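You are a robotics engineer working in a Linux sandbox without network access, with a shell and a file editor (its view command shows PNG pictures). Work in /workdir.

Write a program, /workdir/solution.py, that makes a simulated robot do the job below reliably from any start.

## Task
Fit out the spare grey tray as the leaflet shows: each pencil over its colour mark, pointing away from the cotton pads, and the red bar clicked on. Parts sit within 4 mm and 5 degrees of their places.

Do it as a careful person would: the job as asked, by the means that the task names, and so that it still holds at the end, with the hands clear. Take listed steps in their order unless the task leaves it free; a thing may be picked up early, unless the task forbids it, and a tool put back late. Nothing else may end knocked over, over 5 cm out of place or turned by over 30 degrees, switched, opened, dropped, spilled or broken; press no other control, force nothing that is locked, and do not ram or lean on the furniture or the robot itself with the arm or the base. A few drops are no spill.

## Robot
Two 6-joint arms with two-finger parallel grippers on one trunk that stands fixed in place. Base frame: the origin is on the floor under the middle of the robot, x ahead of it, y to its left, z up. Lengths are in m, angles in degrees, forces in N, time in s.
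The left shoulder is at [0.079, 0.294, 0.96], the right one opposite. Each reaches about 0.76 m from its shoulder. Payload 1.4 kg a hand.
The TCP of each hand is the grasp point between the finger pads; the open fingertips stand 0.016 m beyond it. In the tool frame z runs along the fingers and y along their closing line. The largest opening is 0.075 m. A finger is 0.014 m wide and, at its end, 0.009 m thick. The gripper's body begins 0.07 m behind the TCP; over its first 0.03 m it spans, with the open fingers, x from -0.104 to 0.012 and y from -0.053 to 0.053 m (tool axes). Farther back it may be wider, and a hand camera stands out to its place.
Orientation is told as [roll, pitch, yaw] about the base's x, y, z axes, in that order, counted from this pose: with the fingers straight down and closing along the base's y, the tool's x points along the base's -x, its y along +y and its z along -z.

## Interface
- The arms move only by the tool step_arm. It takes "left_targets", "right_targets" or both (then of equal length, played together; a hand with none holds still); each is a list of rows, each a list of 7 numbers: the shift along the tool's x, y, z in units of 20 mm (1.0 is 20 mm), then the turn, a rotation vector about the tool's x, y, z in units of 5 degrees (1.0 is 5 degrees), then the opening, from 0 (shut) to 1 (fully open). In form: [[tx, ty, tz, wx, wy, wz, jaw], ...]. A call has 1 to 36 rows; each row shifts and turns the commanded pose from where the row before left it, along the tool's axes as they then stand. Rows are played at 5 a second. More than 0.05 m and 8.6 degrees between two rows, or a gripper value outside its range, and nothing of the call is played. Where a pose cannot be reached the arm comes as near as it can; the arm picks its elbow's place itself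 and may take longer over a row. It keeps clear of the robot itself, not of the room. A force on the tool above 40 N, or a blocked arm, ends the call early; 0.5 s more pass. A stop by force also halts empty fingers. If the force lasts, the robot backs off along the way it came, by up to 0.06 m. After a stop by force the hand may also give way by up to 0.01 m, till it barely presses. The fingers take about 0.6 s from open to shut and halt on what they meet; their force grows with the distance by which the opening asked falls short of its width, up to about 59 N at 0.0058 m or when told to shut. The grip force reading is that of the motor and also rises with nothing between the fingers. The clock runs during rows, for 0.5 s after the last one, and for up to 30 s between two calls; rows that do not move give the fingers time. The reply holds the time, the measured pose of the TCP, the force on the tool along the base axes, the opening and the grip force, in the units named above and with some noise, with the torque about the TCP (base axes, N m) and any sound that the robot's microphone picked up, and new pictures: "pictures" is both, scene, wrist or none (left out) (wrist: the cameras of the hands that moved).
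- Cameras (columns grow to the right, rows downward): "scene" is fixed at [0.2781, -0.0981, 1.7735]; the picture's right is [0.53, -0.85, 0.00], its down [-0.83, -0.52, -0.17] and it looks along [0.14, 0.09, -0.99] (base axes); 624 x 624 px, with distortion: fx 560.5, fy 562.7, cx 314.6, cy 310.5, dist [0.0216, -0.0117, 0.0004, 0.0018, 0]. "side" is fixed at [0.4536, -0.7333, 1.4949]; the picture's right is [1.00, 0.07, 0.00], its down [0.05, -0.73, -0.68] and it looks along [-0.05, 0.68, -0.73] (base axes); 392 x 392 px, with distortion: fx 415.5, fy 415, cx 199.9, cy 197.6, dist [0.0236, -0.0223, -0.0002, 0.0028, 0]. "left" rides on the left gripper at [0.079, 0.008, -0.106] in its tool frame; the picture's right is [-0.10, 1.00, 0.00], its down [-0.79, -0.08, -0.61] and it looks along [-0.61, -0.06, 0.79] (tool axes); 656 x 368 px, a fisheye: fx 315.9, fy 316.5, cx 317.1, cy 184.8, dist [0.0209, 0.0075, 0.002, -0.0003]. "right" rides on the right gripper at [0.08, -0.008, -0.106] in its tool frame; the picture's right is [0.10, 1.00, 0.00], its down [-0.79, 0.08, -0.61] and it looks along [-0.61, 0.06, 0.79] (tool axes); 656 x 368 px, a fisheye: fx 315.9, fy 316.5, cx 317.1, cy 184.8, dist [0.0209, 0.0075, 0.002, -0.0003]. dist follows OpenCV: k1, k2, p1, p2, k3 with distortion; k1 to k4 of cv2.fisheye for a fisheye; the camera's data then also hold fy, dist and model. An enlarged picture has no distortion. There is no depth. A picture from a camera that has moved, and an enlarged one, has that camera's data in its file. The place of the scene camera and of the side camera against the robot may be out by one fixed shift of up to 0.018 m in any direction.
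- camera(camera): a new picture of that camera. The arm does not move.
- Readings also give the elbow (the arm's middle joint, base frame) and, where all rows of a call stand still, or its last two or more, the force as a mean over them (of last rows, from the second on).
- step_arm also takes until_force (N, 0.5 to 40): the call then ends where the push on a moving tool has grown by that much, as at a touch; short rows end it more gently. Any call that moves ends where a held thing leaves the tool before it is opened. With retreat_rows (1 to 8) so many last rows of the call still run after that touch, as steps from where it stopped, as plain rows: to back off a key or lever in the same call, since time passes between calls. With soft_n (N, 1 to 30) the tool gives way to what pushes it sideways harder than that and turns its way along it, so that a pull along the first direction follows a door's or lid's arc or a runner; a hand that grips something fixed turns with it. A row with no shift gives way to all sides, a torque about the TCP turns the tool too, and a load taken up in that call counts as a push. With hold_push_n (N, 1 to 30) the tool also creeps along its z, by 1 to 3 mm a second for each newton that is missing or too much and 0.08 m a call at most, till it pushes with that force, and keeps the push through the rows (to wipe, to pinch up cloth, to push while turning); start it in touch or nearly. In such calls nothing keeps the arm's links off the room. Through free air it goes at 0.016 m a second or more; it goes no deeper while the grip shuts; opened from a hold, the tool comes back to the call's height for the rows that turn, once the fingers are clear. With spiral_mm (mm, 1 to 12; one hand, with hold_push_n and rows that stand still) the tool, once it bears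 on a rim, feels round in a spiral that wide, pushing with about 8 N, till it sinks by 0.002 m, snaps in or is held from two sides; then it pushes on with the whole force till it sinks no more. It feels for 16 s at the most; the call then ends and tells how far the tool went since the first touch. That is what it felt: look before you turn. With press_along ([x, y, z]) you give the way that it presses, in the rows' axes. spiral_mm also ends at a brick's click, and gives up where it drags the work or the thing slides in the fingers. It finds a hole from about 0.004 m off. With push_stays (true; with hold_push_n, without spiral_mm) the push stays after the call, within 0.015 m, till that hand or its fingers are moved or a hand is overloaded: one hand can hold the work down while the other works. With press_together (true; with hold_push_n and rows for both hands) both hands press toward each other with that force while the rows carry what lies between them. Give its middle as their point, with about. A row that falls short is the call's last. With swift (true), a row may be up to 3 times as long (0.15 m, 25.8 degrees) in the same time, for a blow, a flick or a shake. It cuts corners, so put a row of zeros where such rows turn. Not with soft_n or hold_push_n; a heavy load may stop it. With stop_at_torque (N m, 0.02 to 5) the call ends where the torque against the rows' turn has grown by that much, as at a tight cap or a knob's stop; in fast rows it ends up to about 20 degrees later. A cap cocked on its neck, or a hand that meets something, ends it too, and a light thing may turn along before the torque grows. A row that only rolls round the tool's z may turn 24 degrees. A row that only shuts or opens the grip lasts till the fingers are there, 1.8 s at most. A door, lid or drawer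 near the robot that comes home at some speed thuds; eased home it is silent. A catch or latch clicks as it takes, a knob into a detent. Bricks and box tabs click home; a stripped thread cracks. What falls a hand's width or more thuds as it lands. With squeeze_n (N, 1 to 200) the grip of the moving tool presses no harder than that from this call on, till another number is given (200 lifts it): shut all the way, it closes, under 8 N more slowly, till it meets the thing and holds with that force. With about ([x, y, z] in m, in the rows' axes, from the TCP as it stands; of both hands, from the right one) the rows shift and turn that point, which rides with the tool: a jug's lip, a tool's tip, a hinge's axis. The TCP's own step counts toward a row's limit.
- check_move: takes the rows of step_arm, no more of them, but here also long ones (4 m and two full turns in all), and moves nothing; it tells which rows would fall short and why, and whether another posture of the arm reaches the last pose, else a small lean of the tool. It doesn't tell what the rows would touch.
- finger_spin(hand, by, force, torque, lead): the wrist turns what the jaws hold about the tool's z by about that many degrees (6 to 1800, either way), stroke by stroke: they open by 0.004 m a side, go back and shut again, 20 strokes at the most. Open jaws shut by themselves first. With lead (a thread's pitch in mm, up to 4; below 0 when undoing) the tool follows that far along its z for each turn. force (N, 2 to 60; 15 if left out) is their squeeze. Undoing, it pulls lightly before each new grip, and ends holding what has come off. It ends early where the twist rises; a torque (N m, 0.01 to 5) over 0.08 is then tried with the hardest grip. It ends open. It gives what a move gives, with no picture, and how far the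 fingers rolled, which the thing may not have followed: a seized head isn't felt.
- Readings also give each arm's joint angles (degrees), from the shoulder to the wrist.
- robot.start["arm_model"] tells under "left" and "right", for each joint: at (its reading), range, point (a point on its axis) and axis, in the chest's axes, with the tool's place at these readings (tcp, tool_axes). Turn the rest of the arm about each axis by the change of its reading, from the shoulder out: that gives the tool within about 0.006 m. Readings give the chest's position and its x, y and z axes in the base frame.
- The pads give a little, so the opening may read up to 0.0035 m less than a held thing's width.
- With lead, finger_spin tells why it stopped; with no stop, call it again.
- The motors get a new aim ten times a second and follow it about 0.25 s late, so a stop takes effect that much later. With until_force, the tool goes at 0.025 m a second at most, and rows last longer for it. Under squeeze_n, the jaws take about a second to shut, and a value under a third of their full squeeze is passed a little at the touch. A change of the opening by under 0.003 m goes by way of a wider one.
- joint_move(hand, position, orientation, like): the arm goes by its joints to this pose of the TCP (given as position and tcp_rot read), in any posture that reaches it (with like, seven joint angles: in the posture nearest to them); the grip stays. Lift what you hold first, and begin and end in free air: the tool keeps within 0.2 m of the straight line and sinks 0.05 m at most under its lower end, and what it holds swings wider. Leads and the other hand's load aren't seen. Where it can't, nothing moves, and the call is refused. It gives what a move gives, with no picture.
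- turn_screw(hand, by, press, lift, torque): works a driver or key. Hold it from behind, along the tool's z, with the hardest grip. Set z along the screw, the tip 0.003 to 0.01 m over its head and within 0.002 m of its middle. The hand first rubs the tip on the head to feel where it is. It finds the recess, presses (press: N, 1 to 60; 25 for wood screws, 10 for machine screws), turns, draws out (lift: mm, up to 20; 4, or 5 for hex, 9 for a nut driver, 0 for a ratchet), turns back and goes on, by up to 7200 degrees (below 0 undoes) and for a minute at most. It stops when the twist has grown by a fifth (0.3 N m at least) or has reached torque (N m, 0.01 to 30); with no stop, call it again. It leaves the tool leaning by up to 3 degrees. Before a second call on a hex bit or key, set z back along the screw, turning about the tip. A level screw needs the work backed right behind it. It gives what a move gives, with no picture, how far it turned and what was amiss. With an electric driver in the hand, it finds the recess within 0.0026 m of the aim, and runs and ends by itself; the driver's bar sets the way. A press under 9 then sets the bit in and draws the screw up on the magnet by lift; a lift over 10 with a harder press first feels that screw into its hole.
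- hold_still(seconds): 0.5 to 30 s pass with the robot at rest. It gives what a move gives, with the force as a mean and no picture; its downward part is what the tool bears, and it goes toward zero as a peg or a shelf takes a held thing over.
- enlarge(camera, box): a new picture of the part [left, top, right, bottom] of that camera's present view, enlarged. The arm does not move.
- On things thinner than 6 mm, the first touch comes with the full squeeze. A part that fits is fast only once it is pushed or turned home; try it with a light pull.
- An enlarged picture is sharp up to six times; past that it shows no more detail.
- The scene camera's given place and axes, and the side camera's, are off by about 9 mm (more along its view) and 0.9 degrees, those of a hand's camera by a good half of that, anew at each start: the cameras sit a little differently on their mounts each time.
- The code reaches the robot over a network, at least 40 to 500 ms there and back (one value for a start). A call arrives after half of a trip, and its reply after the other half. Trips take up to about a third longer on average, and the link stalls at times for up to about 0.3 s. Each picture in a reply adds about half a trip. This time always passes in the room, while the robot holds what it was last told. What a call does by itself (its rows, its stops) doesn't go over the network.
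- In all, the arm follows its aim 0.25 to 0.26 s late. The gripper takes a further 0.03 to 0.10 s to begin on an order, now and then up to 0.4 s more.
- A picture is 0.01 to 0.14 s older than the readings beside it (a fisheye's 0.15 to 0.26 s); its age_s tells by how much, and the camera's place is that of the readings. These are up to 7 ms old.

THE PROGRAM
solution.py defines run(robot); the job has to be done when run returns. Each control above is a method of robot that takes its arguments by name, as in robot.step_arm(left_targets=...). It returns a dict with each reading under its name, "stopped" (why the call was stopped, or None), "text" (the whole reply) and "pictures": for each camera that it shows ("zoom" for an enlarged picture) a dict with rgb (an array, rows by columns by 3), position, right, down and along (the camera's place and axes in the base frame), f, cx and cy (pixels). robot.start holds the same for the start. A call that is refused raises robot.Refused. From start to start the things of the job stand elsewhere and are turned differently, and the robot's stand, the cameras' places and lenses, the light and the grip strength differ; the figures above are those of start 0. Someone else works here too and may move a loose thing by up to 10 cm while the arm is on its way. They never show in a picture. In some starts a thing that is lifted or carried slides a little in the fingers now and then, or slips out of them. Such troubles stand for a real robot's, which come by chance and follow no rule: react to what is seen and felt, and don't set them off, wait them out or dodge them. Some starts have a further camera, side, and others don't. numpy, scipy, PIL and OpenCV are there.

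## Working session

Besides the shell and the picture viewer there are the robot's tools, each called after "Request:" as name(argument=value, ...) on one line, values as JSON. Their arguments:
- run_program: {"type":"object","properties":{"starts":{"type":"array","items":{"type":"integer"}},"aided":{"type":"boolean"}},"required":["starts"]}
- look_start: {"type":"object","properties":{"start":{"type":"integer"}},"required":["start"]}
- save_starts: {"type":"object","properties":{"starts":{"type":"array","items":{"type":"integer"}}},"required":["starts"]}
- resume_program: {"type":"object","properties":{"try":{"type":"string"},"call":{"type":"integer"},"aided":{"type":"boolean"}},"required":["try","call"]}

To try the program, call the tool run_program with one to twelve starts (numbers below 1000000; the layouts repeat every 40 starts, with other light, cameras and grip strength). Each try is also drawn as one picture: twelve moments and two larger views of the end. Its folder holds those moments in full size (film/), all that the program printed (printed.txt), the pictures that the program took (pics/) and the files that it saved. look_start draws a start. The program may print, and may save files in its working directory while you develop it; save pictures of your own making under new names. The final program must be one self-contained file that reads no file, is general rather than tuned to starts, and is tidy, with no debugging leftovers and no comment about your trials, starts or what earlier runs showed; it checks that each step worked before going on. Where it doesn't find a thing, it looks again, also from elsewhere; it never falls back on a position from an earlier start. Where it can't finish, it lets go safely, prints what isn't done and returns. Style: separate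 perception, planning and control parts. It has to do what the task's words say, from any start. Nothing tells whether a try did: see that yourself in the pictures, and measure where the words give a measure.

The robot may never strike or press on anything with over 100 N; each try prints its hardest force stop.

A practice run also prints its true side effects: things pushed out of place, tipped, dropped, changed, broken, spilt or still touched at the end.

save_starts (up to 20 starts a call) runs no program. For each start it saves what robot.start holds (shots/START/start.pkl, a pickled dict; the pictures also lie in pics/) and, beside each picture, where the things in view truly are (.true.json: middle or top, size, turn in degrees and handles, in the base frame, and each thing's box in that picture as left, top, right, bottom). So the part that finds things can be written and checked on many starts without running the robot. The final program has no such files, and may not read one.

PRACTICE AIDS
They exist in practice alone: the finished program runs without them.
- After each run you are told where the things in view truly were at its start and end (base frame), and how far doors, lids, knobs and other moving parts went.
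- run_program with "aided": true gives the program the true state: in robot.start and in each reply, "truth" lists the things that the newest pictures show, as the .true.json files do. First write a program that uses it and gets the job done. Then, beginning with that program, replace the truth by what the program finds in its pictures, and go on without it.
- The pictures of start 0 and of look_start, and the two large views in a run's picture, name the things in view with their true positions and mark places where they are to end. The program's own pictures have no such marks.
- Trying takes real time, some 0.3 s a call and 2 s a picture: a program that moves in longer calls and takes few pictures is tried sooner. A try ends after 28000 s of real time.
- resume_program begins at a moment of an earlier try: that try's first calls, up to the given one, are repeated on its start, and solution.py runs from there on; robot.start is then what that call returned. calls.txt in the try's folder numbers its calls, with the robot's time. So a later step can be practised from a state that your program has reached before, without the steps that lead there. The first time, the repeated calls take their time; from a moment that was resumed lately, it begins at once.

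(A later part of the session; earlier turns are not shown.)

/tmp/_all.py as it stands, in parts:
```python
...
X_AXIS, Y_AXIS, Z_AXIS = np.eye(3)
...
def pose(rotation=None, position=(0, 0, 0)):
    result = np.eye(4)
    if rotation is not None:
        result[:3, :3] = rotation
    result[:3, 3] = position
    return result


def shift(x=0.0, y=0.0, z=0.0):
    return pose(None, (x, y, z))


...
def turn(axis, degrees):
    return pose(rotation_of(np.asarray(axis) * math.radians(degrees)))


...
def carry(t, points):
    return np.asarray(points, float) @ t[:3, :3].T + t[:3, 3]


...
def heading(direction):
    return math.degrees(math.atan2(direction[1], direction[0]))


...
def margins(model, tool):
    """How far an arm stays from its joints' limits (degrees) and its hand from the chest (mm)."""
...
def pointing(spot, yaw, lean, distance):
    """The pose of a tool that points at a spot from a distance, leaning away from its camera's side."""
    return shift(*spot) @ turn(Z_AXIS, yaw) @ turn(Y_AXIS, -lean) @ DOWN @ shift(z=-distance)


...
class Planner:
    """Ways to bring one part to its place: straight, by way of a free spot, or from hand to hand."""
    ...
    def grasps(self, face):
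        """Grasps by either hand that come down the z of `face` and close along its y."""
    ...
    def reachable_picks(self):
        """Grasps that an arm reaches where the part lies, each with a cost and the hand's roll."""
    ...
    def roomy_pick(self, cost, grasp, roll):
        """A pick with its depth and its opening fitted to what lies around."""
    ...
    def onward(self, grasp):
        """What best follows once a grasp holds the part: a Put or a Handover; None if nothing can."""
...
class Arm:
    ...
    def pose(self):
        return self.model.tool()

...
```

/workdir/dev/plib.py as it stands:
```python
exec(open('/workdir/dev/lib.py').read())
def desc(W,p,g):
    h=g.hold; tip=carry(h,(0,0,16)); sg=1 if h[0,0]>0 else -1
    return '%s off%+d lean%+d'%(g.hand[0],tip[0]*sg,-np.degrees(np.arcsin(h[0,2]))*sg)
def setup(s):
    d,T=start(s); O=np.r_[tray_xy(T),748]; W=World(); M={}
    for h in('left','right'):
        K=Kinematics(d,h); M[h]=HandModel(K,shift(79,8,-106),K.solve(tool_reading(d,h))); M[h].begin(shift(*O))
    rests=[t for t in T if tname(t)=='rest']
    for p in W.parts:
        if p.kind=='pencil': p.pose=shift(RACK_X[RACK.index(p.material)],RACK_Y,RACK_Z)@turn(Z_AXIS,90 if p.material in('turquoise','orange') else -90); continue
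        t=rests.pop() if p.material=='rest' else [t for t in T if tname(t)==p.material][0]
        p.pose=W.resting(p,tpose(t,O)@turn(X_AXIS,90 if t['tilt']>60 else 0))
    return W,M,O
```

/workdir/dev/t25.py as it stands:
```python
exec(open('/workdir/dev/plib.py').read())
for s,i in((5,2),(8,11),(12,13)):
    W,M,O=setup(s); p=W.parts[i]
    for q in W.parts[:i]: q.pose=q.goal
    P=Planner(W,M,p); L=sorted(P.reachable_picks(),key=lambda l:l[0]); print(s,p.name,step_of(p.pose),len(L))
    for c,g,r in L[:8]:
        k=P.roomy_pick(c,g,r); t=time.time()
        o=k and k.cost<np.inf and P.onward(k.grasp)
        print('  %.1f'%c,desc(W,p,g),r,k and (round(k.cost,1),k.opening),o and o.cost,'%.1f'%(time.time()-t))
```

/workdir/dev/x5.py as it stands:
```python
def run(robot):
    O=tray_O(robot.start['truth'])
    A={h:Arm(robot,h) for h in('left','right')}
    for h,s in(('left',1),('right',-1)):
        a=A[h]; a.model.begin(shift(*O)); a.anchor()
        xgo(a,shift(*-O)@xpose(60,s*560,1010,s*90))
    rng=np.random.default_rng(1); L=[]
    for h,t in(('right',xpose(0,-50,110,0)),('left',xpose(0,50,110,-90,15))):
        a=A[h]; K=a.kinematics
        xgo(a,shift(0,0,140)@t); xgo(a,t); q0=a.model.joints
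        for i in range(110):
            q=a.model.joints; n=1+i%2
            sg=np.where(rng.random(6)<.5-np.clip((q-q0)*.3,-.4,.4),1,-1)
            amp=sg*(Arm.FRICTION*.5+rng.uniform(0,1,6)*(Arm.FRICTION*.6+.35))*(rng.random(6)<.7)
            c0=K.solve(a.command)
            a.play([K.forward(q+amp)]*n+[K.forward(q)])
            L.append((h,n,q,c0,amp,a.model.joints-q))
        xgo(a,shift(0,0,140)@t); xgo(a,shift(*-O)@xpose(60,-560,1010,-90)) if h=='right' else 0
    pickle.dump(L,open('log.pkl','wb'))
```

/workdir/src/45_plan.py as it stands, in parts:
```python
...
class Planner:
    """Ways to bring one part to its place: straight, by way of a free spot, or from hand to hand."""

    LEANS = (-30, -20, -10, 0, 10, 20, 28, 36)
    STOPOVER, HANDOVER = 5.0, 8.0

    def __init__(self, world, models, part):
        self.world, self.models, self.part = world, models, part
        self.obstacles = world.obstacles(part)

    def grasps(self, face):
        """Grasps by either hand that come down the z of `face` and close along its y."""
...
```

View /workdir/start0/pics/000_scene.png

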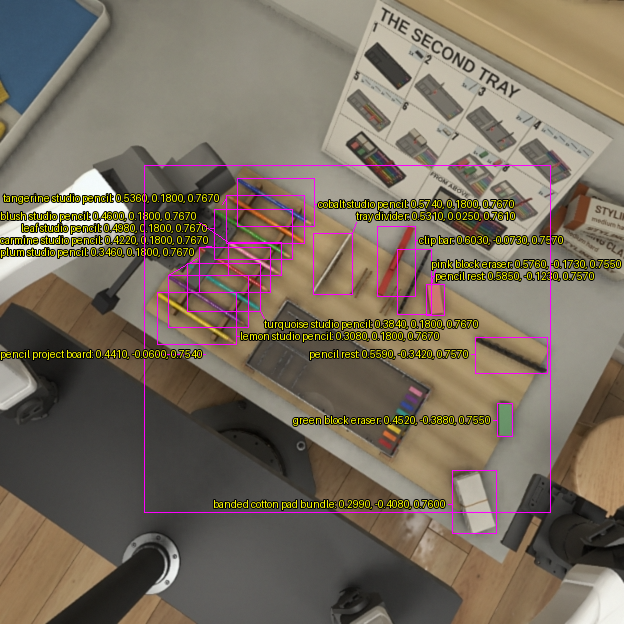

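```bash
cd /workdir; ls v | head -80; ls runs/012_start0 runs/012_start0/*/ | head -50; python - <<'E'
import json,glob
for f in sorted(glob.glob('shots/0/pics/*scene.true.json')):
    for t in json.load(open(f))['things']: print({k:v for k,v in t.items() if k!='box'})
E
```

```text
a.png
b.png
m0.png
m1.png
runs/012_start0:
calls.txt
film
film.png
log.pkl
out.txt
pics
printed.txt
solution.py

runs/012_start0/film/:
00_0s.png
01_21s.png
02_46s.png
03_65s.png
04_87s.png
05_105s.png
06_132s.png
07_158s.png
08_196s.png
09_231s.png
10_286s.png
11_334s.png

runs/012_start0/pics/:
000_left.json
000_left.png
000_right.json
000_right.png
000_scene.json
000_scene.png
000_side.json
000_side.png
{'name': 'tray divider', 'centre': [0.531, 0.025, 0.761], 'size': [0.003, 0.133, 0.026], 'yaw': -90.0, 'tilt': 0, 'foot_top_z': [0.748, 0.774]}
{'name': 'pencil rest', 'centre': [0.559, -0.342, 0.757], 'size': [0.006, 0.133, 0.018], 'yaw': -174.0, 'tilt': 0, 'foot_top_z': [0.748, 0.766]}
{'name': 'pencil rest', 'centre': [0.585, -0.123, 0.757], 'size': [0.006, 0.133, 0.018], 'yaw': -85.0, 'tilt': 0, 'foot_top_z': [0.748, 0.766]}
{'name': 'carmine studio pencil', 'centre': [0.422, 0.18, 0.767], 'size': [0.175, 0.007, 0.007], 'yaw': -90.0, 'tilt': 0, 'foot_top_z': [0.763, 0.771]}
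{'name': 'tangerine studio pencil', 'centre': [0.536, 0.18, 0.767], 'size': [0.175, 0.007, 0.007], 'yaw': 90.0, 'tilt': 0, 'foot_top_z': [0.763, 0.771]}
{'name': 'lemon studio pencil', 'centre': [0.308, 0.18, 0.767], 'size': [0.175, 0.007, 0.007], 'yaw': -90.0, 'tilt': 0, 'foot_top_z': [0.763, 0.771]}
{'name': 'leaf studio pencil', 'centre': [0.498, 0.18, 0.767], 'size': [0.175, 0.007, 0.007], 'yaw': -90.0, 'tilt': 0, 'foot_top_z': [0.763, 0.771]}
{'name': 'turquoise studio pencil', 'centre': [0.384, 0.18, 0.767], 'size': [0.175, 0.007, 0.007], 'yaw': 90.0, 'tilt': 0, 'foot_top_z': [0.763, 0.771]}
{'name': 'cobalt studio pencil', 'centre': [0.574, 0.18, 0.767], 'size': [0.175, 0.007, 0.007], 'yaw': -90.0, 'tilt': 0, 'foot_top_z': [0.763, 0.771]}
{'name': 'plum studio pencil', 'centre': [0.346, 0.18, 0.767], 'size': [0.175, 0.007, 0.007], 'yaw': -90.0, 'tilt': 0, 'foot_top_z': [0.763, 0.771]}
{'name': 'blush studio pencil', 'centre': [0.46, 0.18, 0.767], 'size': [0.175, 0.007, 0.007], 'yaw': -90.0, 'tilt': 0, 'foot_top_z': [0.763, 0.771]}
{'name': 'banded cotton pad bundle', 'centre': [0.299, -0.408, 0.76], 'size': [0.096, 0.044, 0.025], 'yaw': 48.0, 'tilt': 8, 'foot_top_z': [0.74, 0.779]}
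{'name': 'pink block eraser', 'centre': [0.576, -0.173, 0.755], 'size': [0.024, 0.056, 0.015], 'yaw': -52.0, 'tilt': 0, 'foot_top_z': [0.748, 0.763]}
{'name': 'green block eraser', 'centre': [0.452, -0.388, 0.755], 'size': [0.024, 0.056, 0.015], 'yaw': -61.0, 'tilt': 0, 'foot_top_z': [0.748, 0.763]}
{'name': 'clip bar', 'centre': [0.603, -0.073, 0.757], 'size': [0.014, 0.147, 0.023], 'yaw': 96.0, 'tilt': 2, 'foot_top_z': [0.743, 0.771]}
{'name': 'pencil project board', 'centre': [0.441, -0.06, 0.754], 'size': [0.68, 0.34, 0.029], 'yaw': -90.0, 'tilt': 0, 'foot_top_z': [0.74, 0.769]}
```

```bash
cd /workdir; grep -n -B6 -A8 "enlarge" dev/x3.py dev/x5.py dev/x4.py | head -90; python - <<'E'
import pickle
st,log=pickle.load(open('runs/009_start7/log.pkl','rb'))
for x in log[:9]:
    print([y if not isinstance(y,dict) else list(y.keys())[:40] for y in x])
r=[x[-1] for x in log if x[0]=='sz' or x[1]=='scene' and x[0]!='full'][0]
print({k:(v if k!='rgb' else v.shape) for k,v in r['pictures']['zoom'].items()})
print(st.keys()); print({k:(v if k!='rgb' else v.shape) for k,v in st['pictures']['scene'].items()})
E
```

```text
dev/x3.py-6-    for h in A: A[h].jm(park[h])
dev/x3.py-7-    r=robot.camera(camera='scene'); log.append(('scene',None,None,r))
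dev/x3.py-8-    O=[np.array(t['centre'][:2])*1000-[175,120] for t in r['truth'] if t['name']=='tray divider'][0]
dev/x3.py-9-    v=View(r['pictures']['scene'])
dev/x3.py-10-    for x,y in ((80,-270),(80,0),(80,270),(260,-200),(260,200)):
dev/x3.py-11-        c=v.project(np.array([O[0]+x,O[1]+y,748.])); c=np.clip(c,115,509)
dev/x3.py:12:        log.append(('sz',None,None,robot.enlarge(camera='scene',box=[int(k) for k in np.r_[c-115,c+115]])))
dev/x3.py-13-    pickle.dump((robot.start,log),open('log.pkl','wb'))
dev/x3.py-14-    if abs(O[0]-256)<2 and O[1]<-100:
dev/x3.py-15-        a=A['right']
dev/x3.py-16-        def row(a,P):
dev/x3.py-17-            d=step_of(inverse(a.cmd)@P); return [[float(v) for v in np.r_[d[:3]/20,d[3:]/5,1]]]
dev/x3.py-18-        a.go(pose(rpy(0,0,0),(300,-100,880)))
dev/x3.py-19-        for x in (260,230,200,170,140):
dev/x3.py-20-            for z in (780,830,880):
['scene', None, None, ['stopped', 'text', 'taken', 'truth', 'pictures']]
['sz', None, None, ['stopped', 'text', '2.72 times; it has an f, cx and cy of its own', 'truth', 'pictures']]
['sz', None, None, ['stopped', 'text', '2.72 times; it has an f, cx and cy of its own', 'truth', 'pictures']]
['sz', None, None, ['stopped', 'text', '2.71 times; it has an f, cx and cy of its own', 'truth', 'pictures']]
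['sz', None, None, ['stopped', 'text', '2.73 times; it has an f, cx and cy of its own', 'truth', 'pictures']]
['sz', None, None, ['stopped', 'text', '2.72 times; it has an f, cx and cy of its own', 'truth', 'pictures']]
{'position': array([-0.0031, -0.4945,  2.0463]), 'right': array([ 0.8475, -0.5307,  0.    ]), 'down': array([-0.4958, -0.7917, -0.3568]), 'along': array([ 0.1894,  0.3024, -0.9342]), 'f': 2269.8, 'cx': -112.1, 'cy': -89.7, 'age_s': 0.128, 'rgb': (624, 624, 3)}
dict_keys(['stopped', 'text', 'time_s', 'left_position', 'left_tcp_rot', 'left_wrist_force', 'left_wrist_torque', 'left_opening', 'left_grip_force', 'left_joint angles', 'left_elbow', 'right_position', 'right_tcp_rot', 'right_wrist_force', 'right_wrist_torque', 'right_opening', 'right_grip_force', 'right_joint angles', 'right_elbow', 'chest position', 'chest axes', 'truth', 'pictures', 'arm_model'])
{'position': array([-0.0031, -0.4945,  2.0463]), 'right': array([ 0.8475, -0.5307,  0.    ]), 'down': array([-0.4958, -0.7917, -0.3568]), 'along': array([ 0.1894,  0.3024, -0.9342]), 'f': 833.8, 'cx': 314.6, 'cy': 310.5, 'fy': 837.0, 'dist': array([ 0.0216, -0.0117,  0.0004,  0.0018,  0.    ]), 'model': 'radial', 'age_s': 0.112, 'rgb': (624, 624, 3)}
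```

```bash
cd /workdir; python dev/t25.py; cat dev/t24.py
```

```text
5 second pencil rest [307.   187.    -5.    43.27  99.52  99.52] 23
  3.3 l off+31 lean+28 -12 None None 0.0
  3.8 l off+31 lean+36 0 (np.float64(6.6), np.float64(33.6)) 9.003511780011634 0.9
  3.9 l off+46 lean+28 -12 None None 0.0
  4.0 l off+0 lean+36 -12 None None 0.0
  4.1 l off+15 lean+36 -12 None None 0.0
  4.3 l off+15 lean+36 0 (np.float64(7.1), np.float64(33.6)) None 0.6
  4.3 l off+15 lean+28 -21 None None 0.0
  4.5 l off+46 lean+36 0 (np.float64(inf), np.float64(33.6)) False 0.0
8 cotton pads [ -61.   -313.     10.98    6.18    6.56  -90.83] 103
  3.7 r off+0 lean+0 -21 (np.float64(5.2), np.float64(56.866943596362404)) 0.0 0.0
  3.9 r off+0 lean+0 -21 (np.float64(5.3), np.float64(56.866943596362404)) 0.0 0.0
  4.0 r off+15 lean+0 -21 (np.float64(5.0), np.float64(56.06694359636241)) 0.0 0.0
  4.1 r off+0 lean+10 -21 (np.float64(5.6), np.float64(56.866943596362404)) 0.0 0.0
  4.1 r off+15 lean+0 -21 (np.float64(5.9), np.float64(56.06694359636241)) 0.0 0.0
  4.1 r off+0 lean-10 -21 (np.float64(6.7), np.float64(52.866943596362404)) 5.0 1.2
  4.3 r off+15 lean+10 -21 (np.float64(7.6), np.float64(52.06694359636241)) 0.0 0.0
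  4.3 r off+15 lean+10 -21 (np.float64(5.3), np.float64(56.06694359636241)) 0.0 0.0
12 pink eraser [267.   -69.     3.4  -18.4   11.72 -64.26] 0
exec(open('/workdir/dev/plib.py').read())
for s in map(int,sys.argv[1:]):
    W,M,O=setup(s)
    print('start',s,O[:2])
    for p in W.parts:
        txt=''
        for leg in range(3):
            t0=time.time(); P=Planner(W,M,p); k=P.plan()
            if k is None: txt+=' NO PLAN'; break
            o=P.onward(k.grasp); roll=step_of(inverse(p.pose)@k.tool@inverse(k.grasp.hold))[3]
            txt+=' | %.1f %s roll%+d open%d'%(k.cost,desc(W,p,k.grasp),roll,k.opening-k.grasp.width)
            if isinstance(o,Handover):
                txt+=' HANDOVER %s at %s'%(desc(W,p,o.grasp),step_of(o.place).round()); o=P.onward(o.grasp)
            txt+=(' -> %s'%(step_of(inverse(p.goal)@o.place)[:4].round() if p.kind=='pencil' else (o.place-p.goal)[2,3].round(1)) if o.final else ' STOP %s'%step_of(o.place)[[0,1,5]].round())+' %.1fs'%(time.time()-t0)
            if o.final: break
            p.pose=o.place
        p.pose=p.goal
        print('  %-18s'%p.name,txt,flush=True)
```

```bash
cd /workdir; cat > dev/t26.py <<'E'
exec(open('/workdir/dev/plib.py').read())
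W,M,O=setup(12); p=W.parts[13]; print(O,p.pose)
P=Planner(W,M,p)
for h in M:
  for lean in (0,10,20,30,40):
    K=M[h].kinematics; d=carry(M[h].base,K.points[0]); yaw=heading(p.pose[:3,3]-d)
    print(h,lean,[np.round(margins(M[h],shift(z=z)@pointing(p.pose[:3,3],yaw,lean,16))[0],1) for z in (0,38)],[np.round(margins(M[h],shift(z=z)@pointing(p.pose[:3,3],yaw+180,-lean,16))[0],1) for z in (0,38)])
face=np.eye(4)@turn(Z_AXIS,90)
for g in P.grasps(face): print(desc(W,p,g),g.width,(p.pose@g.hold)[:3,2],margins(M[g.hand],p.pose@g.hold)) if g.hand=='right' else 0
E
python dev/t26.py
```

```text
[356. -45. 748.] [[  0.42   0.85   0.32 267.  ]
 [ -0.91   0.4    0.15 -69.  ]
 [ -0.    -0.35   0.94   3.4 ]
 [  0.     0.     0.     1.  ]]
left 0 [np.float64(-6.1), np.float64(-6.1)] [np.float64(-62.0), np.float64(-62.0)]
left 10 [np.float64(-6.1), np.float64(-6.1)] [np.float64(-62.0), np.float64(-62.0)]
left 20 [np.float64(-6.1), np.float64(-6.1)] [np.float64(-62.0), np.float64(-62.0)]
left 30 [np.float64(-6.1), np.float64(-6.1)] [np.float64(-62.0), np.float64(-62.0)]
left 40 [np.float64(-6.1), np.float64(-6.1)] [np.float64(-62.0), np.float64(-62.0)]
right 0 [np.float64(-6.1), np.float64(-6.1)] [np.float64(-62.0), np.float64(-62.0)]
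right 10 [np.float64(-6.1), np.float64(-6.1)] [np.float64(-62.0), np.float64(-62.0)]
right 20 [np.float64(-6.1), np.float64(-6.1)] [np.float64(-62.0), np.float64(-62.0)]
right 30 [np.float64(14.2), np.float64(12.8)] [np.float64(-62.0), np.float64(-62.0)]
right 40 [np.float64(25.0), np.float64(24.3)] [np.float64(-62.0), np.float64(-62.0)]
r off+0 lean+0 55.6 [-0.7  -0.33 -0.63] (np.float64(-33.21090790384352), inf)
r off+0 lean+0 55.6 [-0.59 -0.28 -0.76] (np.float64(-25.722918189251914), inf)
r off+0 lean+0 55.6 [-0.46 -0.22 -0.86] (np.float64(-18.039802542064592), inf)
r off+0 lean+0 55.6 [-0.32 -0.15 -0.94] (np.float64(-10.103722561635436), inf)
r off+0 lean+0 55.6 [-0.17 -0.08 -0.98] (np.float64(-6.122208100194804), inf)
r off+0 lean+0 55.6 [-0.01 -0.   -1.  ] (np.float64(-6.122208100194804), inf)
r off+0 lean+0 55.6 [ 0.12  0.05 -0.99] (np.float64(-6.122208100194804), inf)
r off+0 lean+0 55.6 [ 0.24  0.11 -0.96] (np.float64(-6.122208100194804), inf)
r off+0 lean+0 55.6 [ 0.15  0.07 -0.99] (np.float64(-54.44187272314275), inf)
r off+0 lean+0 55.6 [-0.01 -0.   -1.  ] (np.float64(-54.76958140875979), inf)
r off+0 lean+0 55.6 [-0.17 -0.08 -0.98] (np.float64(-55.28328557102378), inf)
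r off+0 lean+0 55.6 [-0.32 -0.15 -0.94] (np.float64(-55.93872274667933), inf)
r off+0 lean+0 55.6 [-0.46 -0.22 -0.86] (np.float64(-56.701855878374204), inf)
r off+0 lean+0 55.6 [-0.59 -0.28 -0.76] (np.float64(-57.5356964330976), inf)
r off+0 lean+0 55.6 [-0.68 -0.32 -0.66] (np.float64(-58.23673426765157), inf)
r off+0 lean+0 55.6 [-0.76 -0.35 -0.55] (np.float64(-58.95676322389647), inf)
```

```bash
cd /workdir; sed -i 's/LEANS = (-30, -20, -10, 0, 10, 20, 28, 36)/LEANS = (-30, -20, -10, 0, 10, 20, 28, 36, 46)/' src/45_plan.py; python dev/t24.py 12 | tail -5; cat runs/012_start0/printed.txt | head -20; head -20 runs/012_start0/calls.txt
```

```text
  red pencil          | 3.3 l off+31 lean+10 roll+0 open16 -> [  0.   0.  15. -14.] 3.0s
  cotton pads         | 0.2 r off+0 lean+0 roll+0 open16 -> 0.0 0.3s
  green eraser        | 0.7 r off+0 lean+10 roll+0 open16 -> 1.5 0.3s
  pink eraser         NO PLAN
  red bar             | 0.2 r off+15 lean+0 roll+0 open16 -> 0.0 0.6s
1 0.9 s joint_move
2 5.9 s step_arm
3 6.7 s joint_move
4 9.9 s step_arm
5 15.6 s step_arm
6 17.6 s step_arm
7 18.8 s step_arm
8 20.2 s step_arm
9 21.2 s step_arm
10 22.6 s step_arm
11 25.8 s step_arm
12 27.0 s step_arm
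13 28.4 s step_arm
14 29.8 s step_arm
15 31.2 s step_arm
16 32.0 s step_arm
17 33.2 s step_arm
18 34.6 s step_arm
19 36.0 s step_arm
20 37.5 s step_arm
```

```bash
cd /workdir; cat > dev/t26.py <<'E'
exec(open('/workdir/dev/plib.py').read())
W,M,O=setup(12); p=W.parts[13]
for q in W.parts[:13]: q.pose=q.goal
P=Planner(W,M,p)
face=np.eye(4)@turn(Z_AXIS,90)
for g in P.grasps(face): 
  if g.hand=='right' and (p.pose@g.hold)[0,2]>0: print(desc(W,p,g),g.width,(p.pose@g.hold)[:3,2],margins(M[g.hand],p.pose@g.hold),margins(M[g.hand],shift(z=38)@p.pose@g.hold))
L=sorted(P.reachable_picks(),key=lambda l:l[0]); print(len(L))
for c,g,r in L[:8]:
    k=P.roomy_pick(c,g,r); t=time.time()
    o=k and k.cost<np.inf and P.onward(k.grasp)
    print('  %.1f'%c,desc(W,p,g),r,k and (round(k.cost,1),k.opening),o and o.cost,'%.1f'%(time.time()-t))
E
python dev/t26.py
```

```text
r off+0 lean+0 55.6 [ 0.12  0.05 -0.99] (np.float64(-6.122208100194804), inf) (np.float64(-6.122208100194804), inf)
r off+0 lean+0 55.6 [ 0.24  0.11 -0.96] (np.float64(-6.122208100194804), inf) (np.float64(-6.122208100194804), inf)
r off+0 lean+0 55.6 [ 0.39  0.18 -0.9 ] (np.float64(5.028634678373194), inf) (np.float64(1.8578494032603032), inf)
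r off+0 lean+0 55.6 [ 0.15  0.07 -0.99] (np.float64(-54.44187272314275), inf) (np.float64(-54.44187272314275), inf)
2
  6.7 r off+0 lean+0 -12 (np.float64(inf), np.float64(73.26329352654207)) False 0.0
  7.6 r off+0 lean+0 -21 None None 0.0
```

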